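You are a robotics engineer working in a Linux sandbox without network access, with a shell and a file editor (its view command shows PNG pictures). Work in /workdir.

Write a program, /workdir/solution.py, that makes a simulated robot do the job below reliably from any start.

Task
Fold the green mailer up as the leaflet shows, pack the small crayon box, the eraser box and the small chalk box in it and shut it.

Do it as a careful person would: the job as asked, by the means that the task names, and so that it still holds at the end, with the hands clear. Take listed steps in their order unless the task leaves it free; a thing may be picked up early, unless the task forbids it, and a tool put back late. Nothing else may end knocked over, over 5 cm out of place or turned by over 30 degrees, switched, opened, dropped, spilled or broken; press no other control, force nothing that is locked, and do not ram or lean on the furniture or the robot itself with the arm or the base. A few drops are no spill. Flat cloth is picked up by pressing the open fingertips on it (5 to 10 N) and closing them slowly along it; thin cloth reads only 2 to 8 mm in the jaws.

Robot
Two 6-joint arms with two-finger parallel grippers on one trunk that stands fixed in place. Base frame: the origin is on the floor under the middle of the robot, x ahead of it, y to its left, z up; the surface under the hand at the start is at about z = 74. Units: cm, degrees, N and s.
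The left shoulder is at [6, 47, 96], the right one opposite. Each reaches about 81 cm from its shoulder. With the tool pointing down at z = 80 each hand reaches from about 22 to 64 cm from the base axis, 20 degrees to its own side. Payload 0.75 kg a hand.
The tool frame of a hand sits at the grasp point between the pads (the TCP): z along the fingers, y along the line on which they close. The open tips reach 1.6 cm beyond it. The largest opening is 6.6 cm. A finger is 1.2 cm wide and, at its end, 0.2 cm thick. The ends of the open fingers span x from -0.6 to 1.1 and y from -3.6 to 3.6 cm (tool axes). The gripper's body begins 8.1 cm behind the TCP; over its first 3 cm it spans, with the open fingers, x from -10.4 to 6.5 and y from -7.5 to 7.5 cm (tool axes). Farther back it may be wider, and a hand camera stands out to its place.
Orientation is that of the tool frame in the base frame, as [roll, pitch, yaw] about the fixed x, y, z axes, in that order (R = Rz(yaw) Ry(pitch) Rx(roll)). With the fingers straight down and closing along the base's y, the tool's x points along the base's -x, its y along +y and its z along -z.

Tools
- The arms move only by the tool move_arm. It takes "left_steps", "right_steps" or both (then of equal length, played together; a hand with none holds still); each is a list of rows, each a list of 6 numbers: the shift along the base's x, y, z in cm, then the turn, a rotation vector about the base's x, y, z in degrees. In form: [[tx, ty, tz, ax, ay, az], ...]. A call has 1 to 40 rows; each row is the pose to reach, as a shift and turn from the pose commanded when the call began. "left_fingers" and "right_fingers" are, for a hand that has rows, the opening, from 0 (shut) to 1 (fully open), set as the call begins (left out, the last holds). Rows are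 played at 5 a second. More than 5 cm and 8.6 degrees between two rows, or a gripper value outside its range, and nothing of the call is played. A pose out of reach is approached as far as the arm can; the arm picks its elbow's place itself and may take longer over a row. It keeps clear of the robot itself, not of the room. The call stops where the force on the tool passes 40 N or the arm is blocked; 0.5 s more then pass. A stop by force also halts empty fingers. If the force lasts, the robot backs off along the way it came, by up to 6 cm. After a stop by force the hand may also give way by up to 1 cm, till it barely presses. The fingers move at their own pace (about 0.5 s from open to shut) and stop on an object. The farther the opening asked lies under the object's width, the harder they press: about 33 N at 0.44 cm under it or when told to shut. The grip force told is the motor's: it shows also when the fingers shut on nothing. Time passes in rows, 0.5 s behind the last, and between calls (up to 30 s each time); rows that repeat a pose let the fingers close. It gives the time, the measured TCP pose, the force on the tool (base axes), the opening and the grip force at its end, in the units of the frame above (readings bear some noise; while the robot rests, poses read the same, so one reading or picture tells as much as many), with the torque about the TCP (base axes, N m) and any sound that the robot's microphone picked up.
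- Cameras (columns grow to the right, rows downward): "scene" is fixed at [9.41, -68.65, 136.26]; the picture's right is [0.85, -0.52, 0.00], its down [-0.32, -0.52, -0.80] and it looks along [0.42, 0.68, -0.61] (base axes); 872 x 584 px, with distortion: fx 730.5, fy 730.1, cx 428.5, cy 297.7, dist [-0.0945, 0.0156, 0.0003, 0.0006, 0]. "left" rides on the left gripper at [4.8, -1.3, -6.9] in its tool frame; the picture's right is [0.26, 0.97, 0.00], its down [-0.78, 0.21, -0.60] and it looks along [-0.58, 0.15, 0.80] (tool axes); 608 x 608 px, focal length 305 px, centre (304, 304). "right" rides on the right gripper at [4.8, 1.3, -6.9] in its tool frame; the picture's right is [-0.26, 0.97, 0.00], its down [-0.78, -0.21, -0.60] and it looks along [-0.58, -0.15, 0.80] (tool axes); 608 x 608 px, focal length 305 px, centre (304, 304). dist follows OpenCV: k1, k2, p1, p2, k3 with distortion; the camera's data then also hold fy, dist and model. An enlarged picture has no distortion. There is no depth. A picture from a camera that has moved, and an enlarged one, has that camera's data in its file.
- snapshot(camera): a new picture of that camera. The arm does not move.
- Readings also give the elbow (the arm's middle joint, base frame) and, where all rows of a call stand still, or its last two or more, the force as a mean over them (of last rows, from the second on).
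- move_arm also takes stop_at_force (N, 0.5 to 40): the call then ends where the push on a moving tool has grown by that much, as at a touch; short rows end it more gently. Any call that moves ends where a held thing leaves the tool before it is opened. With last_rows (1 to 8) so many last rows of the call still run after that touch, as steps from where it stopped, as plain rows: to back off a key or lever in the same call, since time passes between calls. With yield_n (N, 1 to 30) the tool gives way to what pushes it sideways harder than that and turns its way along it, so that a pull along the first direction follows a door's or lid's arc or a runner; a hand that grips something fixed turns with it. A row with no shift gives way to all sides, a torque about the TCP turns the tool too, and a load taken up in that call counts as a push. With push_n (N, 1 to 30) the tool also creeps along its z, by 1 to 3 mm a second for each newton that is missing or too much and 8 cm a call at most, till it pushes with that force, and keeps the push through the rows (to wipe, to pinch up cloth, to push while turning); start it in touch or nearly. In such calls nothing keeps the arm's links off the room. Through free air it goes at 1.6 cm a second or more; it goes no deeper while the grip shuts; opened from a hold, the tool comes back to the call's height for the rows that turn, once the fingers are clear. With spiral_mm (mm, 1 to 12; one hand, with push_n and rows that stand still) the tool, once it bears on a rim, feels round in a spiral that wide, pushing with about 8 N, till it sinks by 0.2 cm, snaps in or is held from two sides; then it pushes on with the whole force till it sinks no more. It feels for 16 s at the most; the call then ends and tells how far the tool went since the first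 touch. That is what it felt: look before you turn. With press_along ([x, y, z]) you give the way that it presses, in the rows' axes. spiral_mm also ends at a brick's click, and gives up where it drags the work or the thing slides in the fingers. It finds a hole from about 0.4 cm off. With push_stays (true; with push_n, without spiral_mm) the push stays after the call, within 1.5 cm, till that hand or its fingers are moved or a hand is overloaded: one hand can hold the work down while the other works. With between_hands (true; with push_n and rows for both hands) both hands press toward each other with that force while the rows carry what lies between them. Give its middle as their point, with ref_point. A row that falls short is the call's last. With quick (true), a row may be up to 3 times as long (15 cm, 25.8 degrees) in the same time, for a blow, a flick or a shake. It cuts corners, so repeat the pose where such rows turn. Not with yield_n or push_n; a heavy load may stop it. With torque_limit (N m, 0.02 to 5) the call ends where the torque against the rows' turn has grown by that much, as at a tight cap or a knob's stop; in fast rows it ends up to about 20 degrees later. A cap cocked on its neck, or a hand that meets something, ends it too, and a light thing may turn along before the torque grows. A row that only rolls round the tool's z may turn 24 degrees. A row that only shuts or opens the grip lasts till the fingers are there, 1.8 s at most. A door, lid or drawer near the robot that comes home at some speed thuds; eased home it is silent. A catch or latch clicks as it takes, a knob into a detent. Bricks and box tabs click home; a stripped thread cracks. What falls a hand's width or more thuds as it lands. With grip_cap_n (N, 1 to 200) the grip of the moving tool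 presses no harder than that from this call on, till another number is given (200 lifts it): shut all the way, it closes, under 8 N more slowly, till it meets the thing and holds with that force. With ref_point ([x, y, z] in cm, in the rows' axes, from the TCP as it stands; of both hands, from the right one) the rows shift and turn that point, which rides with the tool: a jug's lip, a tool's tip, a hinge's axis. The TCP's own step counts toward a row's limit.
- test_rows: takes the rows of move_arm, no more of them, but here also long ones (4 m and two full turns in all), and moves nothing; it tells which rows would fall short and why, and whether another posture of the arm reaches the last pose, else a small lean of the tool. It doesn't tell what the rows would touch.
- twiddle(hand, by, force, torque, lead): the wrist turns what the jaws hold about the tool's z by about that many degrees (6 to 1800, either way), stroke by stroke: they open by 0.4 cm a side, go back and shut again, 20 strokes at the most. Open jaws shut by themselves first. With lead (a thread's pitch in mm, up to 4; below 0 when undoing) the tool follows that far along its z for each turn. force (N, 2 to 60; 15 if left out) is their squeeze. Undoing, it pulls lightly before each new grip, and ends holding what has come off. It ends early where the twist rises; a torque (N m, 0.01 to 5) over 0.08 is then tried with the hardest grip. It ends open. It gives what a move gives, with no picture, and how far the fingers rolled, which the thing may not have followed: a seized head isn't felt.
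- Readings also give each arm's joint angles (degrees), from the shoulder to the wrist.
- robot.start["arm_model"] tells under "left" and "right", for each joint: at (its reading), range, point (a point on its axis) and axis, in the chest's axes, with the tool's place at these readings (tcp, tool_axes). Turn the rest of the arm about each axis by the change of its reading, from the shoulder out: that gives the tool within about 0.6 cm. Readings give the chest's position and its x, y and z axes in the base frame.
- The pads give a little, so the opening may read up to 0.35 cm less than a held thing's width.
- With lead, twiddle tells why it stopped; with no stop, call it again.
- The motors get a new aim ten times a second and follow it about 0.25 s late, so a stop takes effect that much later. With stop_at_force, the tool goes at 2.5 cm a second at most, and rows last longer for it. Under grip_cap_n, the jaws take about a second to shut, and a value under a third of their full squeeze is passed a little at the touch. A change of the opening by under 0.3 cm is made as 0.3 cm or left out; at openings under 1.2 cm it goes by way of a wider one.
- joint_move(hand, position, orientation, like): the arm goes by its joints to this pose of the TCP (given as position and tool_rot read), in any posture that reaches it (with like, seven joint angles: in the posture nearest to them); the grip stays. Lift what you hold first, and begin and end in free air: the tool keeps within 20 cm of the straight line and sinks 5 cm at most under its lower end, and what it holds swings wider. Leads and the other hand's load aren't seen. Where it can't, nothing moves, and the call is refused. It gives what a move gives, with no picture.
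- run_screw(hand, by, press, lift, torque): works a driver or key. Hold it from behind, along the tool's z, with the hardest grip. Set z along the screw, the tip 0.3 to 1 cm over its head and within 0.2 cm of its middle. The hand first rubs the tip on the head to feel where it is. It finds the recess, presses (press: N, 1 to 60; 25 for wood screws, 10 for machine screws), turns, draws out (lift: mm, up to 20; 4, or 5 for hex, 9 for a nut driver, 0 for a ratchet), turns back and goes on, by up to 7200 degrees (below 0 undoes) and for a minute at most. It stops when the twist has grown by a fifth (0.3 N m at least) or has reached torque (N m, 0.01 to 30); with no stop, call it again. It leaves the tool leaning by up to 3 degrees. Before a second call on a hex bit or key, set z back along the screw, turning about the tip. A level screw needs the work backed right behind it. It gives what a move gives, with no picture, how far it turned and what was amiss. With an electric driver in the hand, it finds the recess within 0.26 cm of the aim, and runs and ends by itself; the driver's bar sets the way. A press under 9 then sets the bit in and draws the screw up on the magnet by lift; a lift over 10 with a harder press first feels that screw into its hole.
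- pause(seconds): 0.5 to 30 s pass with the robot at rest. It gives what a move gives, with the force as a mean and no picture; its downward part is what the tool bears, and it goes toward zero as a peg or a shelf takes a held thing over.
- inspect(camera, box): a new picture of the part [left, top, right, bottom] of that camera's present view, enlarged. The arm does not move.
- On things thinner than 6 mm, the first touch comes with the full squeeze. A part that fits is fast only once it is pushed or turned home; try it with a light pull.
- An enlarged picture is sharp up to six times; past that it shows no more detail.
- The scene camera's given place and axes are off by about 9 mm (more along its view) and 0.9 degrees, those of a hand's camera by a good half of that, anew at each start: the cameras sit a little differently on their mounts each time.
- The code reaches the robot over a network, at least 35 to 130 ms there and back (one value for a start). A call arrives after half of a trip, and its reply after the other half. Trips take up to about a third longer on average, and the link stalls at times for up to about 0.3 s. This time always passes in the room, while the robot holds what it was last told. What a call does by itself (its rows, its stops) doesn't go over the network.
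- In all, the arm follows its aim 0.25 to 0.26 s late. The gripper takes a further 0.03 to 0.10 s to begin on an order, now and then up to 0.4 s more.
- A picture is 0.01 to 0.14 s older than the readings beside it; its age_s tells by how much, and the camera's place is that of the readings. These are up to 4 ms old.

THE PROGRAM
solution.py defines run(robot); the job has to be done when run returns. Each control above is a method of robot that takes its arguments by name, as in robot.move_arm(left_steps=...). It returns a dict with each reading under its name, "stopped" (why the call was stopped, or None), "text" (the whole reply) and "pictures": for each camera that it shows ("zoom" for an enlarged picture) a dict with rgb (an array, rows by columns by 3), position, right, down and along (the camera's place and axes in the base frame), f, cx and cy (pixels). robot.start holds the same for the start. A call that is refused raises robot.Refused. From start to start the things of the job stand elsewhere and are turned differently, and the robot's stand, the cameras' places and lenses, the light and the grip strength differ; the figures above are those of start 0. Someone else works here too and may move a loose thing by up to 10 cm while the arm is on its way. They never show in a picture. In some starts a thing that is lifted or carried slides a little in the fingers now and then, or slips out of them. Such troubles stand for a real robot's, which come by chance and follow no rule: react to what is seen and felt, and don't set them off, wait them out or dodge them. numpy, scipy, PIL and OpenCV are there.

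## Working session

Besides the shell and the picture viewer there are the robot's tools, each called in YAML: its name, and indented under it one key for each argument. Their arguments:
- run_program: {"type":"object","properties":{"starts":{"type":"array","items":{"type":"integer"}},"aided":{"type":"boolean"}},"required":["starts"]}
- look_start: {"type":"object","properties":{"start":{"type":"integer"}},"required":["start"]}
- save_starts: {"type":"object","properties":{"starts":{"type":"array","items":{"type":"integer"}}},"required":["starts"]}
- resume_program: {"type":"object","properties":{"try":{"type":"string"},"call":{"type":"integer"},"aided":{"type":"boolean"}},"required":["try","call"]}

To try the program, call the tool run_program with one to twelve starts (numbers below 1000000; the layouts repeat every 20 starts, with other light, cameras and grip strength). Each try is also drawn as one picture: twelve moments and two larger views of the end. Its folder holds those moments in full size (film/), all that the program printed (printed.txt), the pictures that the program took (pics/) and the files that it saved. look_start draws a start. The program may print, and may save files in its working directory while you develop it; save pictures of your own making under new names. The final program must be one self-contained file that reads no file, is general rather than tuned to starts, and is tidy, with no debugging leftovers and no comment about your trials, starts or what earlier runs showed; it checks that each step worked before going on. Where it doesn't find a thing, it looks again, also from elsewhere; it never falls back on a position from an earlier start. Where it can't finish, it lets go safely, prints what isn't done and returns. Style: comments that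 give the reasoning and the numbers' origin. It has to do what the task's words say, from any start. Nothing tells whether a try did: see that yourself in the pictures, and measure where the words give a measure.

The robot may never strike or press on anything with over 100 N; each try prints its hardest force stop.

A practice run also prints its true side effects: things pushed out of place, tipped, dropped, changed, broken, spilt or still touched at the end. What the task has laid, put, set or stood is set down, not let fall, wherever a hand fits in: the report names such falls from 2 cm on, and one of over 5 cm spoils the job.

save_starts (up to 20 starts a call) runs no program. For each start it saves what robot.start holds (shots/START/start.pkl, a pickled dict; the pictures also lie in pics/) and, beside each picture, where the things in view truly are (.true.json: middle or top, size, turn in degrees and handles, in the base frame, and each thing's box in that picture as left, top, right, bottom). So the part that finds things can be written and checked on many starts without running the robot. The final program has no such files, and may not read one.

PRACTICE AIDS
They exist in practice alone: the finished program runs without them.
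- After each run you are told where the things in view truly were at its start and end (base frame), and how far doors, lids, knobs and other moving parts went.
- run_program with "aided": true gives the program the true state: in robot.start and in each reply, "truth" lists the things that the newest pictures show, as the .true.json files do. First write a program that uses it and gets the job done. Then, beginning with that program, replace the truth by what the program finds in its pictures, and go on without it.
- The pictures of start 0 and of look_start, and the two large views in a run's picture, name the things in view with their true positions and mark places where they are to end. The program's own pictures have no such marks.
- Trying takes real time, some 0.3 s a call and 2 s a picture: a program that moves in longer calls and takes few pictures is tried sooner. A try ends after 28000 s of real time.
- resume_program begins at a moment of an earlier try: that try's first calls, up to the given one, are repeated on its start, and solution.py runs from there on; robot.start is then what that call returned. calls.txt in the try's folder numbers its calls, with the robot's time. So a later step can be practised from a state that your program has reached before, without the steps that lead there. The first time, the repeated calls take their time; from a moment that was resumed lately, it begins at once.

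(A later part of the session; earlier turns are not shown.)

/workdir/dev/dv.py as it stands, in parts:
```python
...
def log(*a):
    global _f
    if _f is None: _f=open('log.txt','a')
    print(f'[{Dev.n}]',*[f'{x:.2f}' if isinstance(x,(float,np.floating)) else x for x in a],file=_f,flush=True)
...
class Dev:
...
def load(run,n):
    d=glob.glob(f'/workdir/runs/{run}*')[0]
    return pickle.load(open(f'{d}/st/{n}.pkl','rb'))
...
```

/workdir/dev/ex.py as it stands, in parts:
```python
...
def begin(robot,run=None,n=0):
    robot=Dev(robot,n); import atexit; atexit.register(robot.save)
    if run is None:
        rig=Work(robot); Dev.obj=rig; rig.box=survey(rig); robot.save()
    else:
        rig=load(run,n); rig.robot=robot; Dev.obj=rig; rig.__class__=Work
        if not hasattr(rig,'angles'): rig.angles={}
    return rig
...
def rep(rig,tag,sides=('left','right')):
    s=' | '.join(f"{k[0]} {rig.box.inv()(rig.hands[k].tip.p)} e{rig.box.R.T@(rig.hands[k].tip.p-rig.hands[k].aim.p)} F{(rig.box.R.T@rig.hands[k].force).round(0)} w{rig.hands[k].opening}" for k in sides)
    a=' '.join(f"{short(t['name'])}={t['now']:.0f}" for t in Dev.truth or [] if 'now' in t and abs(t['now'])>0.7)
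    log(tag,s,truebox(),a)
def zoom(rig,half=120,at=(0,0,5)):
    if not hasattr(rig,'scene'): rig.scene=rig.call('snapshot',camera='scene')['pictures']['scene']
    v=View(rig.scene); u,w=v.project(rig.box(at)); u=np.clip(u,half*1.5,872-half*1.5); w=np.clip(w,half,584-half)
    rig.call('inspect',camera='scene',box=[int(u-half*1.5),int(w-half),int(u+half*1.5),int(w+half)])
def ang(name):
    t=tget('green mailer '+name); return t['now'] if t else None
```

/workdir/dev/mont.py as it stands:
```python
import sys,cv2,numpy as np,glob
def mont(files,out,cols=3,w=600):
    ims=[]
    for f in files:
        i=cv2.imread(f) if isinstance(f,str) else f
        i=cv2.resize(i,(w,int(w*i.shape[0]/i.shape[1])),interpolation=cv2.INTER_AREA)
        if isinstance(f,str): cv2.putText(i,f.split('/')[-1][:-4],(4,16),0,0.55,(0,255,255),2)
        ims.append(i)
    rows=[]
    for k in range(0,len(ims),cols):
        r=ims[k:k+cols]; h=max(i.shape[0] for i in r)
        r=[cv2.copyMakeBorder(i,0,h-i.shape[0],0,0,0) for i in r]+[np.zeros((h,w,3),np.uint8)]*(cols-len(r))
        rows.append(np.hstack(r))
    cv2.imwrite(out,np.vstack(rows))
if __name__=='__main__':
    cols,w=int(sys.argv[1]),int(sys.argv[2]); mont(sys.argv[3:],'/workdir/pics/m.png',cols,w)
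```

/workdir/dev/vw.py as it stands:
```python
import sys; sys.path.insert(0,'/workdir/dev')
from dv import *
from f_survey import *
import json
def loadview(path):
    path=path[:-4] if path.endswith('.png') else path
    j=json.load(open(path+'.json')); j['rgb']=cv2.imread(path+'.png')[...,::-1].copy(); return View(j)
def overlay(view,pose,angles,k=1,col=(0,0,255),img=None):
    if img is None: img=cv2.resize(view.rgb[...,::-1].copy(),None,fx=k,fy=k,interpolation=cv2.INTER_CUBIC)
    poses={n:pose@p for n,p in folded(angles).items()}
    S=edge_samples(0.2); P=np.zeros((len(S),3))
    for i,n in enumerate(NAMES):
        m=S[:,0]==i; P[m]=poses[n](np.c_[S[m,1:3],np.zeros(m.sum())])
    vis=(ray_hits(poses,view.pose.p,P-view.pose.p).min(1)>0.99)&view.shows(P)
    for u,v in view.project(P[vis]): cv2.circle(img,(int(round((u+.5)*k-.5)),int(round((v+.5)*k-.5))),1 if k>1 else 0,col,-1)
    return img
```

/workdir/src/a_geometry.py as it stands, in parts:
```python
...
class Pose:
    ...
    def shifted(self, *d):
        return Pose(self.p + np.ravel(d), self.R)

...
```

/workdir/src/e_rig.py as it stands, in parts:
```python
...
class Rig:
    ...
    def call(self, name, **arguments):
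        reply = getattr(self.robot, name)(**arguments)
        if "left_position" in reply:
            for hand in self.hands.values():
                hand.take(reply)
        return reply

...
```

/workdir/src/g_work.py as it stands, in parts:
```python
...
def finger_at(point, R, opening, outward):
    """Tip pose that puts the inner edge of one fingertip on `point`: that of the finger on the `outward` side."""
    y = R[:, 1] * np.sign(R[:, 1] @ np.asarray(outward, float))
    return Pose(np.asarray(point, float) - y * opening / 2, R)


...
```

```bash
cd /workdir; cat src/f_survey.py src/g_work.py dev/dv.py dev/ex.py dev/shape.py
```

```text
from e_rig import *

# ----------------------------------------------------------------------------------------------
# Finding the blank, and learning the arms' errors on it
# ----------------------------------------------------------------------------------------------

FLAT_DOUBT = (2, 2, 0.01, 0.01, 0.01, 3)


def park(side):
    """High up and out of the other arm's way."""
    return Pose((27, 33 * SIDE[side], 102), DOWN)


def survey_poses(hand, centre):
    """Views of the blank that work all three wrist joints: (turn about the vertical, lean toward the
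    hand's own side, lean toward the robot, height)."""
    s = SIDE[hand.side]
    for turn, lean, back, height in ((0, 10, 0, 22), (-45, 15, -15, 15), (-90, 30, 0, 14), (-20, 50, -10, 12),
                                     (0, 30, 25, 14), (45, 25, 10, 12), (90, 25, 0, 14), (30, 15, -15, 17)):
        for more in range(0, 40, 3):
            R = rx(-s * min(lean + more, 55)) @ ry(-back) @ rz(s * turn) @ DOWN
            sight = R @ (-0.35, 0, 0.93)
            p = centre + sight / sight[2] * height + (0, 0.4 * s * more, 0)
            pose = Pose((np.clip(p[0], 27, 44), *p[1:]), R)
            if hand.reaches(pose):
                yield pose
                break


def sight_blank(view, blank, doubt):
    """The camera's pose over the blank, and its weights; None if too little of the outline fits."""
    fit = Fit([view], blank, {}, [1e-3] * 6, doubt, reaches=(48, 32, 24, 16, 10, 6, 4, 3) if doubt[1] > 1 else (16, 10, 6, 4, 3))
    if fit.support < max(60, 0.4 * fit.expected):
        return None
    turn = np.kron(np.eye(2), blank.R.T)
    # What the arm's model leaves unexplained is about 0.05 cm and 0.1 degrees.
    covariance = turn @ fit.covariance[6:12, 6:12] @ turn.T + np.diag([0.05] * 3 + [0.1] * 3) ** 2
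    return blank.inv() @ view.pose, np.linalg.inv(np.linalg.cholesky(covariance))


def survey(rig):
    """Returns the blank's pose; the hands then know their errors."""
    rig.move({s: [rig.hands[s].aim.shifted(0, 0, max(0, 100 - rig.hands[s].aim.p[2])), park(s)] for s in SIDE},
             fingers=dict.fromkeys(SIDE, FULL_OPENING), free=True)
    views = [View(p) for p in rig.robot.start["pictures"].values()] + [rig.view("scene")]
    blank, share = find_blank(views)
    if share < 0.5:
        raise Trouble("the flat mailer was not found")
    sightings = []
    for side in ("right", "left"):
        hand, views = rig.hands[side], []
        for pose in list(survey_poses(hand, blank((0, 4, 0)))):
            rig.move({side: pose}, free=True)
            views.append(rig.view(side))
            known = sum(s[0] == side for s in sightings)
            seen = sight_blank(views[-1], blank, (2, 4) if known < 3 else (0.7, 1))
            if seen:
                sightings.append((side, hand.joints, *seen))
                blank, misfit = calibrate(rig.hands, sightings, blank)
            hand.aim = hand.tip
        hand.tip_in_camera, share = find_fingertips(views, (hand.mount @ nudge(hand.errors[12:])).inv() @ NOMINAL_TIP, hand.opening)
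        hand.aim = hand.tip
        log(side, "views", len(views), sum(s[0] == side for s in sightings), "fingers", share, (hand.mount @ nudge(hand.errors[12:]) @ hand.tip_in_camera).p, "errors", hand.errors)
        rig.move({side: park(side)}, free=True)
    log("blank", blank.p, blank.yaw, "misfit", np.sqrt(np.mean(misfit ** 2, 1)))
    return blank
from f_survey import *

# ----------------------------------------------------------------------------------------------
# Working on the mailer: all poses from here on are in the mailer's axes
# ----------------------------------------------------------------------------------------------

# Fingers straight down, named by the side that the hand's camera is on.
CAM_LEFT, CAM_FRONT, CAM_RIGHT, CAM_BACK = (rz(a) @ DOWN for a in (0, 90, 180, -90))


def finger_at(point, R, opening, outward):
    """Tip pose that puts the inner edge of one fingertip on `point`: that of the finger on the `outward` side."""
    y = R[:, 1] * np.sign(R[:, 1] @ np.asarray(outward, float))
    return Pose(np.asarray(point, float) - y * opening / 2, R)


def swung(name, angle):
    """The pose of a panel that is turned on its crease, all others lying flat."""
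    return folded({name: angle})[name]


class Work(Rig):
    def __init__(self, robot):
        super().__init__(robot)
        self.box, self.angles = None, {}

    def go(self, paths, fingers=None, **options):
        paths = {s: [self.box @ p for p in (path if isinstance(path, list) else [path])] for s, path in paths.items()}
        return self.move(paths, fingers, **options)

    def at(self, side):
        return self.box.inv() @ self.hands[side].aim

    def look(self, cameras, creases=None, doubt=(0.6, 2.0)):
        views = [self.view(c) for c in cameras]
        fit = Fit(views, self.box, self.angles, (doubt[0], doubt[0], 0.01, 0.01, 0.01, doubt[1]), (0.1, 0.2), creases)
        log("look", fit.support, fit.expected, "moved", self.box.inv()(fit.pose.p)[:2], wrap(fit.pose.yaw - self.box.yaw), "to", fit.pose.p[:2], fit.pose.yaw,
            {n: (round(fit.angles[n]), round(s, 1)) for n, s in fit.crease_sd.items()})
        self.box, self.angles = on_table(*fit.pose.p[:2], fit.pose.yaw), fit.angles
        return fit
"""dev harness: logging, state pickles for resume"""
import sys, pickle, os, builtins, time, glob
import numpy as np
sys.path.insert(0,'/workdir/src')
np.set_printoptions(precision=2,suppress=True,linewidth=220)
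_f=None
def log(*a):
    global _f
    if _f is None: _f=open('log.txt','a')
    print(f'[{Dev.n}]',*[f'{x:.2f}' if isinstance(x,(float,np.floating)) else x for x in a],file=_f,flush=True)
builtins.log=log
class Dev:
    n=0; obj=None; truth=None; last=None
    def __init__(s,robot,n=0):
        s._r=robot; s.start=robot.start; s.Refused=robot.Refused; Dev.n=n; Dev.obj=None
        global _f; _f=None
        os.makedirs('st',exist_ok=True); Dev.truth=robot.start.get('truth')
    def save(s):
        if Dev.obj is not None: pickle.dump(Dev.obj,open(f'st/{Dev.n}.pkl','wb'))
    def __reduce__(s): return (type(None),())
    def __getattr__(s,name):
        f=getattr(s._r,name)
        def g(**kw):
            if not os.path.exists(f'st/{Dev.n}.pkl'): s.save()
            r=f(**kw); Dev.n+=1
            if 'truth' in r: Dev.truth=r['truth']
            if 'left_position' in r: Dev.last=r
            if r.get('stopped'): log('STOPPED',r['stopped'])
            for l in r.get('text','').split('\n'):
                if 'out of reach' in l or 'sound' in l or 'heard' in l: log('NOTE',l[:220])
            with open('texts.txt','a') as t: t.write(f'--- {Dev.n} {name} { {k:v for k,v in kw.items() if "steps" not in k} }\n{r.get("text")}\n')
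            return r
        return g
def load(run,n):
    d=glob.glob(f'/workdir/runs/{run}*')[0]
    return pickle.load(open(f'{d}/st/{n}.pkl','rb'))
def tangles():
    return ' '.join(f"{t['name'].replace('green mailer ','').replace('left','L').replace('right','R')}={t['now']}" for t in Dev.truth or [] if 'now' in t)
def tget(name):
    for t in Dev.truth or []:
        if t['name']==name: return t
from dv import *
import importlib
for _f in sorted(glob.glob('/workdir/src/[g-z]_*.py')): globals().update({k:v for k,v in vars(importlib.import_module(os.path.basename(_f)[:-3])).items() if not k.startswith('__')})
def begin(robot,run=None,n=0):
    robot=Dev(robot,n); import atexit; atexit.register(robot.save)
    if run is None:
        rig=Work(robot); Dev.obj=rig; rig.box=survey(rig); robot.save()
    else:
        rig=load(run,n); rig.robot=robot; Dev.obj=rig; rig.__class__=Work
        if not hasattr(rig,'angles'): rig.angles={}
    return rig
def truebox():
    t=tget('green mailer'); return (t['centre'],t['yaw'],t['tilt']) if t else None
def short(n): return n.replace('green mailer ','').replace('left ','L').replace('right ','R').replace(' wall','').replace(' ','_')
def rep(rig,tag,sides=('left','right')):
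    s=' | '.join(f"{k[0]} {rig.box.inv()(rig.hands[k].tip.p)} e{rig.box.R.T@(rig.hands[k].tip.p-rig.hands[k].aim.p)} F{(rig.box.R.T@rig.hands[k].force).round(0)} w{rig.hands[k].opening}" for k in sides)
    a=' '.join(f"{short(t['name'])}={t['now']:.0f}" for t in Dev.truth or [] if 'now' in t and abs(t['now'])>0.7)
    log(tag,s,truebox(),a)
def zoom(rig,half=120,at=(0,0,5)):
    if not hasattr(rig,'scene'): rig.scene=rig.call('snapshot',camera='scene')['pictures']['scene']
    v=View(rig.scene); u,w=v.project(rig.box(at)); u=np.clip(u,half*1.5,872-half*1.5); w=np.clip(w,half,584-half)
    rig.call('inspect',camera='scene',box=[int(u-half*1.5),int(w-half),int(u+half*1.5),int(w+half)])
def ang(name):
    t=tget('green mailer '+name); return t['now'] if t else None
"""dev: box model of the gripper (tip frame), clearances and drawings"""
from vw import *
from scipy.spatial import cKDTree
def hexa(x0,y0,z0,x1,y1,z1):
    return np.array([(x,y,z0) for x,y in ((x0[0],y0[0]),(x0[1],y0[0]),(x0[1],y0[1]),(x0[0],y0[1]))]+[(x,y,z1) for x,y in ((x1[0],y1[0]),(x1[1],y1[0]),(x1[1],y1[1]),(x1[0],y1[1]))],float)
def box(x,y,z): return hexa(x,y,z[0],x,y,z[1])
def parts(w,side='right'):
    P={}; c=1.3 if side=='right' else -1.3
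    for s in (-1,1):
        P[f'f{s:+d}']=hexa((-.5,.5),(s*w/2,s*(w/2+.15)),0,(-3.2,2.2),(s*(w/2+.75),s*(w/2+3.1)),-7)
        P[f'c{s:+d}']=box((-2.6,2.0),(s*(w/2+.75),s*(w/2+3.3)),(-7,-9.3))
    P['rail']=box((-2.8,2.0),(-7.5,7.5),(-9.3,-11.8))
    P['cam']=box((2,6.1),(c-1.1,c+1.1),(-9.6,-11.7))
    P['motor']=box((-4,1.5),(-2.5,2.5),(-11.8,-15.5))
    P['d405']=np.array([(x,y,z) for y in (-2.2,2.2) for x,z in ((-7.2,-15.9),(-11.9,-13.9),(-11,-11.6),(-4,-13.8))])
    P['wrist']=box((-3.5,2),(-3,3),(-15.5,-23))
    return P
ED=[(0,1),(1,2),(2,3),(3,0),(4,5),(5,6),(6,7),(7,4),(0,4),(1,5),(2,6),(3,7)]
FA=[(0,1,2,3),(4,5,6,7),(0,1,5,4),(1,2,6,5),(2,3,7,6),(3,0,4,7)]
_c={}
def cloud(w,side):
    k=(round(w,1),side)
    if k not in _c:
        out={}
        for n,V in parts(w,side).items():
            pts=[]
            for a,b,c,d in FA:
                nu=int(max(np.linalg.norm(V[b]-V[a]),np.linalg.norm(V[c]-V[d]))/0.35)+2; nv=int(max(np.linalg.norm(V[d]-V[a]),np.linalg.norm(V[c]-V[b]))/0.35)+2
                u,v=[g.ravel()[:,None] for g in np.meshgrid(np.linspace(0,1,nu),np.linspace(0,1,nv))]
                pts.append((1-v)*((1-u)*V[a]+u*V[b])+v*((1-u)*V[d]+u*V[c]))
            out[n]=np.vstack(pts)
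        _c[k]=out
    return _c[k]
def pdist(name,pose,P):
    q=pose.inv()(P); o=PANELS[name]['outline']; d=np.full(len(q),1e3)
    for a,b in zip(o,np.roll(o,-1,0)):
        t=np.clip((q[:,:2]-a)@(b-a)/((b-a)@(b-a)),0,1); d=np.minimum(d,np.linalg.norm(q[:,:2]-a-t[:,None]*(b-a),axis=1))
    d[within(o,q[:,:2])]=0
    return np.hypot(d,q[:,2])-CARD/2
def clear(hands,angles,B=None,under=1.0,skip_tip=1.2):
    """hands: {side:(pose in mailer frame, opening)} -> text of near pairs"""
    poses=folded(angles); out=[]; C={}
    for side,(T,w) in hands.items():
        C[side]={n:T(p[p[:,2]<-skip_tip]) for n,p in cloud(w,side).items()}
        for n,P in C[side].items():
            for name in NAMES:
                if np.abs(poses[name].R[2,2]-1)<1e-3 and abs(poses[name].p[2])<1e-3: continue
                q=poses[name].inv()(P); o=PANELS[name]['outline']
                m=(np.abs(q[:,2])<under+.2)&np.all(q[:,:2]>o.min(0)-under,1)&np.all(q[:,:2]<o.max(0)+under,1)
                if m.any():
                    d=pdist(name,poses[name],P[m]).min()
                    if d<under: out.append(f'{side[0]}.{n}-{name}:{d:.1f}')
            if n[0]!='f' and P[:,2].min()<under+0.5: out.append(f'{side[0]}.{n}-table:{P[:,2].min():.1f}')
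            if B is not None:
                W=B(P); d=np.hypot(np.maximum(W[:,0]-17,0),np.maximum(W[:,2]-83,0)).min()
                if d<under: out.append(f'{side[0]}.{n}-platform:{d:.1f}')
        if B is not None:
            tool=B@T@NOMINAL_TIP.inv(); q=inverse(side,tool); wd=wrist_distance(side,tool)
            if not (wd<58 and 18<q[4]<118 and max(abs(q[3]),abs(q[5]))<160): out.append(f'{side[0]} REACH d{wd:.0f} q{q[3:].round()}')
    if len(C)==2:
        a,b=(np.vstack(list(C[s].values()))[::3] for s in ('left','right'))
        d=cKDTree(a).query(b)[0].min()
        if d<4: out.append(f'hands:{d:.1f}')
    return ' '.join(out)
def draw(hands,angles,eye=(30,-50,30),k=11,size=420,at=(0,0,7)):
    z=unit(-vec(*eye)); x=unit(np.cross(z,(0,0,1)) if abs(z[2])<0.99 else vec(1,0,0)); y=np.cross(z,x); M=np.array([x,y,z])
    pts=[];col=[]
    for n,p in folded(angles).items():
        o=PANELS[n]['outline']; g=np.stack(np.meshgrid(np.arange(o[:,0].min(),o[:,0].max(),.08),np.arange(o[:,1].min(),o[:,1].max(),.08)),-1).reshape(-1,2); g=g[within(o,g)]
        sh=0.55+0.45*abs(p.R[:,2]@unit((.3,-.5,.8))); pts.append(p(np.c_[g,np.zeros(len(g))])); col.append(np.tile(vec(90,200,90)*sh,(len(g),1)))
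        e=np.vstack([a+(b-a)*np.linspace(0,1,150)[:,None] for a,b in zip(o,np.roll(o,-1,0))]); pts.append(p(np.c_[e,np.zeros(len(e))])-0.15*z); col.append(np.zeros((len(e),3)))
    for side,(T,w) in hands.items():
        for n,P in cloud(w,side).items():
            pts.append(T(P)); col.append(np.tile((255,150,80) if side=='left' else (80,120,255),(len(P),1)))
        for n,V in parts(w,side).items():
            e=np.vstack([V[a]+(V[b]-V[a])*np.linspace(0,1,120)[:,None] for a,b in ED]); pts.append(T(e)); col.append(np.tile((120,50,0) if side=='left' else (0,0,140),(len(e),1)))
    P=(np.vstack(pts)-at)@M.T; col=np.vstack(col); o=np.argsort(-P[:,2]); uv=(P[o,:2]*k+size/2).astype(int); ok=np.all((uv>=0)&(uv<size),1)
    im=np.full((size,size,3),255,np.uint8); im[uv[ok,1],uv[ok,0]]=col[o][ok]; return im
```

View /workdir/start0/pics/000_scene.png

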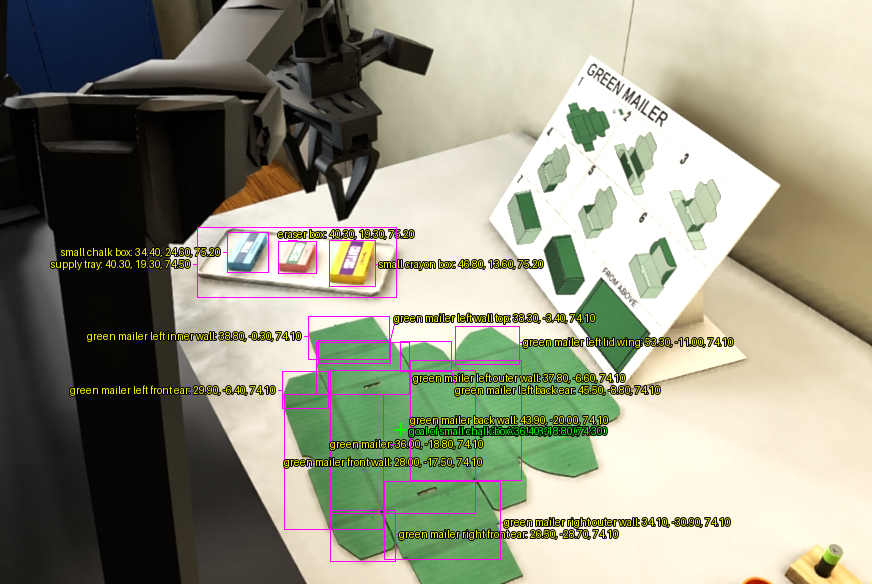

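```bash
cd /workdir; cat runs/026_start2/log.txt; ls pics; cat dev/lg dev/py; python3 - <<'E'
import json,glob
f=sorted(glob.glob('shots/2/pics/*scene*.true.json'))[0]
t=json.load(open(f))
for x in (t if isinstance(t,list) else t['things']): print(x)
E
```

```text
[64] shut a=1.2 g=7.8 r [ 3.76 -7.61 -0.22] e[-0.24  0.05  0.65] F[ 5. -6. 18.] w6.3 ([37.4, -15.0, 74.1], -88.0, 0) front=1
[65] a=12.0 g=6.8 6.26
[66] a=12.0 g=5.8
[67] a=3.3 g=5.1 6.23
[68] open a=1.0 g=0.0 r [ 3.53 -7.41 -0.18] e[-0.47  0.43  0.7 ] F[-1.  2.  8.] w6.61 ([37.8, -14.8, 74.2], -88.0, 0) front=1
[69] shut a=0.9 g=7.6 r [ 3.51 -7.44 -0.21] e[-0.49  0.22  0.66] F[ 3. -5. 11.] w5.89 ([37.8, -14.7, 74.2], -88.0, 0) front=1
[70] a=21.4 g=4.9 5.83
[71] a=21.4 g=5.2
[72] a=6.6 g=6.7 5.87
[73] open a=6.6 g=0.1 r [ 3.46 -7.39 -0.18] e[-0.54  0.45  0.7 ] F[-2.  2.  9.] w6.55 ([38.1, -14.7, 74.2], -88.0, 0) front=7
[74] 5.9 a=6.6 g=0.0 r [ 3.45 -7.49 -0.06] e[-0.55  0.    0.65] F[ 6. -7. 16.] w5.78 ([38.0, -14.6, 74.2], -88.0, 0) front=7
[75] 5.6 a=6.7 g=2.1 r [ 3.41 -7.34 -0.07] e[-0.59 -0.    0.64] F[ 3. -7. 15.] w5.56 ([38.0, -14.6, 74.2], -88.0, 0) front=7
[76] 5.3 a=7.0 g=8.9 r [ 3.41 -7.32 -0.06] e[-0.59 -0.13  0.65] F[ 4. -7. 16.] w5.54 ([38.0, -14.6, 74.2], -88.0, 0) front=7
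[77] 5.0 a=7.1 g=15.4 r [ 3.32 -7.21 -0.04] e[-0.68 -0.17  0.68] F[ 4. -8. 17.] w5.49 ([38.2, -14.5, 74.2], -88.0, 0) front=7 Router=1
[78] 4.5 a=8.6 g=10.0 r [ 3.18 -6.81  0.04] e[-0.82 -0.02  0.76] F[ 3. -8. 18.] w4.84 ([38.8, -14.3, 74.2], -88.0, 0) front=9 Louter=1
[79] 4 a=9.9 g=13.4 r [ 3.01 -6.59  0.14] e[-0.99 -0.05  0.87] F[ 5. -8. 18.] w4.36 ([39.3, -14.2, 74.1], -88.0, 0) front=10 Louter=1
[80] 3 a=11.1 g=22.5 r [ 2.82 -6.03  0.28] e[-1.18  0.01  1.01] F[ 1. -7. 18.] w3.67 ([40.2, -14.0, 74.1], -88.0, 0) front=11 Louter=1
[81] 2 a=11.6 g=32.5 r [ 2.73 -5.55  0.38] e[-1.27 -0.01  1.12] F[ 2. -8. 20.] w3.28 ([40.8, -13.9, 74.2], -88.0, 0) front=12 Louter=1
[82] 1.2 a=11.3 g=32.8 r [ 2.69 -5.14  0.38] e[-1.31 -0.    1.13] F[ 2. -9. 19.] w3.24 ([41.3, -13.9, 74.1], -88.0, 0) front=11 Louter=1
[83] 0 a=3.9 g=23.2 r [ 3.09 -4.34 -0.04] e[-0.91  0.2   0.72] F[-1. -3. 10.] w0.0 ([42.7, -14.0, 74.5], -88.0, 4) front=4 back=-1
[85] loose a=6.4 g=0.0 r [ 3.93 -5.15  0.48] e[-0.07 -0.   -0.02] F[-2.  3. -1.] w1.49 ([42.2, -14.4, 74.2], -86.0, 1) front=6 Rfront_ear=1
[87] grip a=6.4 g=25.3 r [ 3.87 -5.04  2.48] e[-0.13  0.11 -0.02] F[-0.  1. -2.] w0.0 ([42.2, -14.4, 74.2], -86.0, 1) front=6 Rfront_ear=1
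[88] 110 a=6.4 g=26.1 r [ 3.98 -4.3   2.33] e[-0.02 -0.01 -0.02] F[ 3. -4.  1.] w0.0 ([42.2, -14.4, 74.2], -86.0, 1) front=6 Rfront_ear=1
[89] 130 a=6.4 g=26.0 r [ 3.92 -3.47  1.95] e[-0.08  0.07  0.04] F[ 2. -5.  2.] w0.0 ([42.2, -14.4, 74.2], -86.0, 1) front=6 Rfront_ear=1
[90] 142 a=6.4 g=25.7 r [ 3.91 -3.16  1.47] e[-0.09  0.02 -0.07] F[ 3. -6.  2.] w0.0 ([42.2, -14.4, 74.2], -86.0, 1) front=6 Rfront_ear=1
all_right.png
all_scene.png
m.png
rect.png
#!/bin/bash
cd /workdir/runs; d=$(ls -d [0-9]* | tail -1); echo $d; sed 's/  */ /g; s/\[ /[/g; s/ \]/]/g' $d/log.txt | cut -c1-${1:-230}
#!/bin/bash
cd /tmp; PYTHONPATH=$PYTHONPATH:/workdir/dev python3 "$@"
{'name': 'green mailer', 'centre': [34.3, -12.4, 74.1], 'size': [18.6, 10.3, 0.3], 'yaw': -92.0, 'tilt': 0, 'foot_top_z': [74.0, 74.3], 'box': [343, 369, 423, 500]}
{'name': 'small crayon box', 'centre': [48.3, 23.2, 75.2], 'size': [9.0, 5.0, 1.7], 'yaw': -99.0, 'tilt': 0, 'foot_top_z': [74.4, 76.1], 'box': [431, 201, 464, 248]}
{'name': 'green mailer inside', 'top': [34.7, -12.4, 74.3], 'size': [14.2, 7.6], 'yaw': -92.0}
{'name': 'eraser box', 'centre': [39.9, 25.0, 75.2], 'size': [6.2, 4.2, 1.6], 'yaw': -99.0, 'tilt': 0, 'foot_top_z': [74.4, 76.0], 'box': [383, 203, 411, 237]}
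{'name': 'small chalk box', 'centre': [32.1, 26.8, 75.2], 'size': [8.4, 3.6, 1.6], 'yaw': -99.0, 'tilt': 0, 'foot_top_z': [74.4, 76.0], 'box': [337, 195, 365, 239]}
{'name': 'green mailer left front ear', 'centre': [26.8, -0.9, 74.1], 'handles': [[27.2, 0.8, 74.1]], 'moves': 'turns', 'axis': [1.0, -0.03, 0.0], 'pivot': [26.5, -3.2, 74.1], 'now': -0.0, 'shut_open': [90.0, 0.0], 'box': [305, 349, 341, 380]}
{'name': 'green mailer front wall', 'centre': [26.3, -12.2, 74.1], 'moves': 'turns', 'axis': [0.03, 1.0, 0.0], 'pivot': [29.2, -12.2, 74.1], 'now': 0.0, 'shut_open': [90.0, 0.0], 'box': [300, 376, 345, 502]}
{'name': 'green mailer left outer wall', 'centre': [34.7, -0.1, 74.1], 'moves': 'turns', 'axis': [1.0, -0.03, 0.0], 'pivot': [34.6, -3.1, 74.1], 'now': -0.0, 'shut_open': [90.0, 0.0], 'box': [342, 335, 414, 375]}
{'name': 'green mailer left wall top', 'centre': [34.8, 3.1, 74.1], 'moves': 'turns', 'axis': [1.0, -0.03, 0.0], 'pivot': [34.8, 2.7, 74.1], 'now': -0.0, 'shut_open': [90.0, 0.0], 'box': [344, 332, 408, 341]}
{'name': 'green mailer left inner wall', 'centre': [34.9, 6.2, 74.1], 'handles': [[34.9, 8.3, 74.1]], 'moves': 'turns', 'axis': [1.0, -0.03, 0.0], 'pivot': [34.8, 3.4, 74.1], 'now': -0.0, 'shut_open': [90.0, 0.0], 'box': [344, 302, 408, 337]}
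{'name': 'green mailer left back ear', 'centre': [42.6, -1.4, 74.1], 'handles': [[42.2, 0.3, 74.1]], 'moves': 'turns', 'axis': [1.0, -0.03, 0.0], 'pivot': [42.7, -3.6, 74.1], 'now': 0.0, 'shut_open': [90.0, 0.0], 'box': [414, 342, 450, 371]}
{'name': 'green mailer back wall', 'centre': [42.4, -12.6, 74.1], 'moves': 'turns', 'axis': [-0.03, -1.0, 0.0], 'pivot': [39.5, -12.5, 74.1], 'now': -0.0, 'shut_open': [90.0, 0.0], 'box': [413, 368, 466, 492]}
{'name': 'green mailer right front ear', 'centre': [26.1, -23.4, 74.1], 'handles': [[26.4, -25.1, 74.1]], 'moves': 'turns', 'axis': [-1.0, 0.03, 0.0], 'pivot': [26.0, -21.1, 74.1], 'now': -0.0, 'shut_open': [90.0, 0.0], 'box': [303, 497, 343, 537]}
{'name': 'green mailer right outer wall', 'centre': [34.0, -24.6, 74.1], 'moves': 'turns', 'axis': [-1.0, 0.03, 0.0], 'pivot': [34.1, -21.7, 74.1], 'now': -0.0, 'shut_open': [90.0, 0.0], 'box': [343, 493, 427, 546]}
{'name': 'supply tray', 'centre': [39.9, 25.0, 74.5], 'size': [13.0, 28.0, 1.0], 'yaw': -102.0, 'tilt': 0, 'foot_top_z': [74.0, 75.0], 'box': [315, 188, 481, 260]}
{'name': 'green mailer right wall top', 'centre': [33.9, -27.9, 74.1], 'moves': 'turns', 'axis': [-1.0, 0.03, 0.0], 'pivot': [33.9, -27.5, 74.1], 'now': -0.0, 'shut_open': [90.0, 0.0], 'box': [348, 538, 424, 550]}
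```

```bash
cd /workdir; cat > solution.py <<'E'
import sys; sys.path.insert(0,'/workdir/dev')
from ex import *
def run(robot):
    rig=begin(robot,'025',61)
    A=lambda: ang('front wall'); G=lambda: f'a={A()} g={Dev.last["right_gripper_force"]} w={rig.hands["right"].opening}'
    inner=vec(4,-10.84-0.3+6.6,CARD/2)
    def pinch(t,w,dep):
        return finger_at(inner,rx(2-t)@CAM_RIGHT,w,(0,1,0)).shifted(0,0,-dep)
    dep=1.1
    rig.go({'right':pinch(0,6.6,-0.6)},free=True)
    rig.go({'right':pinch(0,6.6,dep)},step=1)
    rig.go({'right':pinch(0,6.25,dep)},fingers={'right':0},grip_cap_n=10,rest=5); rep(rig,'shut '+G(),['right'])
    w=rig.hands['right'].opening
    for t in (10,20,30,40):
        rig.go({'right':pinch(t,w,dep)}); rep(rig,f'{t} '+G(),['right'])
    zoom(rig)
    rig.call('pause',seconds=15); log(G())
    rig.go({'right':pinch(18,w,dep)}); log(G())
    rig.go({'right':pinch(18,6.6,dep)},fingers={'right':6.6},rest=2); rep(rig,'open '+G(),['right'])
    for k in range(2):
        a=A()
        rig.go({'right':pinch(5,6.6,dep)}); rep(rig,'back '+G(),['right'])
        w=5.69*cos(a-3)+0.6-0.6*sin(a-3)
        rig.go({'right':pinch(5,w,dep)},fingers={'right':0},grip_cap_n=8,rest=5); rep(rig,f'shut {w:.2f} '+G(),['right'])
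        w=rig.hands['right'].opening
        for t in (20,35,50):
            rig.go({'right':pinch(t,w,dep)}); rep(rig,f'{t} '+G(),['right']); w=rig.hands['right'].opening
        zoom(rig)
        if w<2: break
        rig.call('pause',seconds=15); log(G())
        rig.go({'right':pinch(20,w,dep)}); log(G())
        rig.go({'right':pinch(20,6.6,dep)},fingers={'right':6.6},rest=2); rep(rig,'open '+G(),['right'])
E
```

```text
(no output)
```

resume_program:
  try: "runs/025_start2"
  call: 61
  aided: true

```text
start 2: the program ran to its end; ended at 179 s after 26 calls; force stops 0; side effects: kit mailer is still touched; kit mailer front is still touched; picture: runs/027_start2/film.png
truly, at the start (base frame, cm): green mailer middle [34.3, -12.4, 74.1], turned -92.0 degrees; small crayon box middle [48.3, 23.2, 75.2], turned -99.0 degrees; green mailer inside top [34.7, -12.4, 74.3], turned -92.0 degrees; eraser box middle [39.9, 25.0, 75.2], turned -99.0 degrees; small chalk box middle [32.1, 26.8, 75.2], turned -99.0 degrees; green mailer left front ear middle [26.8, -0.9, 74.1], turned to -0.0 degrees (shut 90.0, open 0.0); green mailer front wall middle [26.3, -12.2, 74.1], turned to 0.0 degrees (shut 90.0, open 0.0); green mailer left outer wall middle [34.7, -0.1, 74.1], turned to -0.0 degrees (shut 90.0, open 0.0); green mailer left wall top middle [34.8, 3.1, 74.1], turned to -0.0 degrees (shut 90.0, open 0.0); green mailer left inner wall middle [34.9, 6.2, 74.1], turned to -0.0 degrees (shut 90.0, open 0.0); green mailer left back ear middle [42.6, -1.4, 74.1], turned to 0.0 degrees (shut 90.0, open 0.0); green mailer back wall middle [42.4, -12.6, 74.1], turned to -0.0 degrees (shut 90.0, open 0.0); green mailer right front ear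 middle [26.1, -23.4, 74.1], turned to -0.0 degrees (shut 90.0, open 0.0); green mailer right outer wall middle [34.0, -24.6, 74.1], turned to -0.0 degrees (shut 90.0, open 0.0); supply tray middle [39.9, 25.0, 74.5], turned -102.0 degrees; green mailer right wall top middle [33.9, -27.9, 74.1], turned to -0.0 degrees (shut 90.0, open 0.0)
truly, at the end (base frame, cm): green mailer middle [37.2, -14.9, 74.1], turned -87.0 degrees; small crayon box middle [48.3, 23.2, 75.2], turned -99.0 degrees; green mailer inside top [37.6, -14.9, 74.3], turned -87.0 degrees; eraser box middle [39.9, 25.0, 75.2], turned -99.0 degrees; small chalk box middle [32.1, 26.8, 75.2], turned -99.0 degrees; green mailer front wall middle [33.9, -15.0, 76.3], turned to 131.1 degrees (shut 90.0, open 0.0); green mailer right front ear middle [34.4, -26.3, 76.2], turned to -0.1 degrees (shut 90.0, open 0.0); green mailer right outer wall middle [37.8, -27.1, 74.2], turned to 0.2 degrees (shut 90.0, open 0.0); green mailer back wall middle [45.3, -14.5, 74.2], turned to 0.1 degrees (shut 90.0, open 0.0); green mailer right wall top middle [37.9, -30.3, 74.2], turned to -0.0 degrees (shut 90.0, open 0.0); green mailer right back ear middle [45.6, -25.7, 74.2], turned to 0.2 degrees (shut 90.0, open 0.0); green mailer left front ear middle [33.3, -3.8, 76.2], turned to -0.0 degrees (shut 90.0, open 0.0); green mailer right inner wall middle [38.1, -33.5, 74.2], turned to -0.0 degrees (shut 90.0, open 0.0); green mailer left inner wall middle [36.3, 3.7, 74.2], turned to -0.0 degrees (shut 90.0, open 0.0); green mailer left wall top middle [36.5, 0.6, 74.2], turned to -0.0 degrees (shut 90.0, open 0.0); green mailer left outer wall middle [36.6, -2.6, 74.2], turned to 0.1 degrees (shut 90.0, open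 0.0)
truly, parts that move: green mailer left front ear turns from 90 (shut) to 0 (open) degrees: -0 at the start, -0 to -0 on the way, -0 at the end; green mailer front wall turns from 90 (shut) to 0 (open) degrees: 0 at the start, 0 to 131.1 on the way, 131.1 at the end; green mailer left outer wall turns from 90 (shut) to 0 (open) degrees: -0 at the start, -0 to 0.3 on the way, 0.1 at the end; green mailer left wall top turns from 90 (shut) to 0 (open) degrees: -0 at the start, -0 to -0 on the way, -0 at the end; green mailer left inner wall turns from 90 (shut) to 0 (open) degrees: -0 at the start, -0 to -0 on the way, -0 at the end; green mailer left back ear turns from 90 (shut) to 0 (open) degrees: 0 at the start, 0 to 0 on the way, 0 at the end; green mailer back wall turns from 90 (shut) to 0 (open) degrees: -0 at the start, -0 to 0.1 on the way, 0.1 at the end; green mailer right front ear turns from 90 (shut) to 0 (open) degrees: -0 at the start, -0.1 to -0 on the way, -0.1 at the end
```

```bash
cd /workdir; dev/lg
```

```text
027_start2
[64] shut a=1.1 g=9.9 w=6.28 r [3.74 -7.64 -0.2] e[-0.26 0.02 0.87] F[7. -9. 22.] w6.28 ([37.4, -15.0, 74.1], -88.0, 0) front=1
[65] 10 a=11.6 g=7.9 w=6.25 r [3.62 -7.49 0.34] e[-0.38 0.16 0.86] F[6. -7. 19.] w6.25 ([37.5, -14.8, 74.1], -88.0, 0) front=12
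[66] 20 a=22.8 g=8.2 w=6.17 r [3.63 -7.37 0.91] e[-0.37 0.15 0.9] F[5. -6. 17.] w6.17 ([37.5, -14.8, 74.1], -88.0, 0) front=23
[67] 30 a=31.9 g=6.4 w=5.69 r [3.54 -7.39 1.35] e[-0.46 -0.08 0.84] F[4. -8. 17.] w5.69 ([37.6, -14.8, 74.1], -88.0, 0) front=32 Router=1
[68] 40 a=40.5 g=9.9 w=5.47 r [3.56 -7.16 1.77] e[-0.44 -0.14 0.79] F[3. -7. 14.] w5.47 ([37.6, -14.8, 74.1], -88.0, 0) front=40 Router=1
[70] a=40.6 g=9.3 w=5.47
[71] a=18.1 g=8.4 w=5.44
[72] open a=17.9 g=0.1 w=6.52 r [3.39 -7.56 0.81] e[-0.61 0.16 0.86] F[-1. -0. 11.] w6.52 ([38.1, -14.7, 74.1], -88.0, 0) front=18
[73] back a=17.9 g=0.0 w=6.53 r [3.38 -7.62 0.06] e[-0.62 0.22 0.84] F[0. -1. 12.] w6.53 ([38.1, -14.7, 74.1], -88.0, 0) front=18
[74] shut 5.94 a=18.0 g=6.0 w=5.4 r [3.36 -7.16 0.01] e[-0.64 0.35 0.82] F[4. -6. 17.] w5.4 ([38.0, -14.6, 74.2], -88.0, 0) front=18 Router=1
[75] 20 a=33.3 g=5.0 w=5.36 r [3.36 -7.06 0.74] e[-0.64 0.05 0.86] F[3. -5. 16.] w5.36 ([38.0, -14.6, 74.1], -88.0, 0) front=33 Router=1
[76] 35 a=48.7 g=7.2 w=5.27 r [3.37 -6.77 1.47] e[-0.63 0.02 0.97] F[2. -5. 15.] w5.27 ([38.0, -14.6, 74.1], -88.0, 0) front=49 Router=1
[77] 50 a=64.1 g=6.0 w=5.22 r [3.35 -6.32 2.03] e[-0.65 -0.02 1.03] F[2. -4. 16.] w5.22 ([38.0, -14.6, 74.1], -88.0, 0) front=64 Router=1
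[79] a=64.3 g=5.5 w=5.2
[80] a=34.4 g=6.5 w=5.24
[81] open a=34.3 g=0.0 w=6.57 r [3.31 -7.11 0.92] e[-0.69 0.56 0.86] F[-3. 4. 8.] w6.57 ([38.4, -14.5, 74.2], -88.0, 0) front=34 Router=1
[82] back a=34.3 g=0.0 w=6.61 r [3.28 -7.22 0.03] e[-0.72 0.61 0.82] F[-2. 1. 8.] w6.61 ([38.4, -14.5, 74.2], -88.0, 0) front=34 Router=1
[83] shut 5.15 a=44.0 g=4.0 w=4.01 r [3.33 -6.3 0.01] e[-0.67 0.81 0.84] F[2. -3. 14.] w4.01 ([38.1, -14.5, 74.1], -88.0, 0) front=44
[84] 20 a=68.1 g=6.1 w=3.22 r [3.29 -5.93 0.43] e[-0.71 0.51 0.77] F[1. -3. 12.] w3.22 ([38.0, -14.5, 74.1], -88.0, 0) front=68
[85] 35 a=98.5 g=3.3 w=1.93 r [3.39 -5.33 0.58] e[-0.61 0.56 0.66] F[1. -0. 8.] w1.93 ([37.8, -14.6, 74.1], -88.0, 0) front=98
[86] 50 a=131.1 g=8.5 w=0.29 r [3.65 -5.12 0.16] e[-0.35 0.07 0.4] F[2. -4. 8.] w0.29 ([37.2, -14.9, 74.1], -87.0, 0) front=131
```

```bash
cd /workdir; ls runs/027_start2/pics; python3 dev/mont.py 3 500 runs/027_start2/pics/*zoom*.png
```

```text
082_right.json
082_right.png
091_zoom.json
091_zoom.png
102_zoom.json
102_zoom.png
113_zoom.json
113_zoom.png
```

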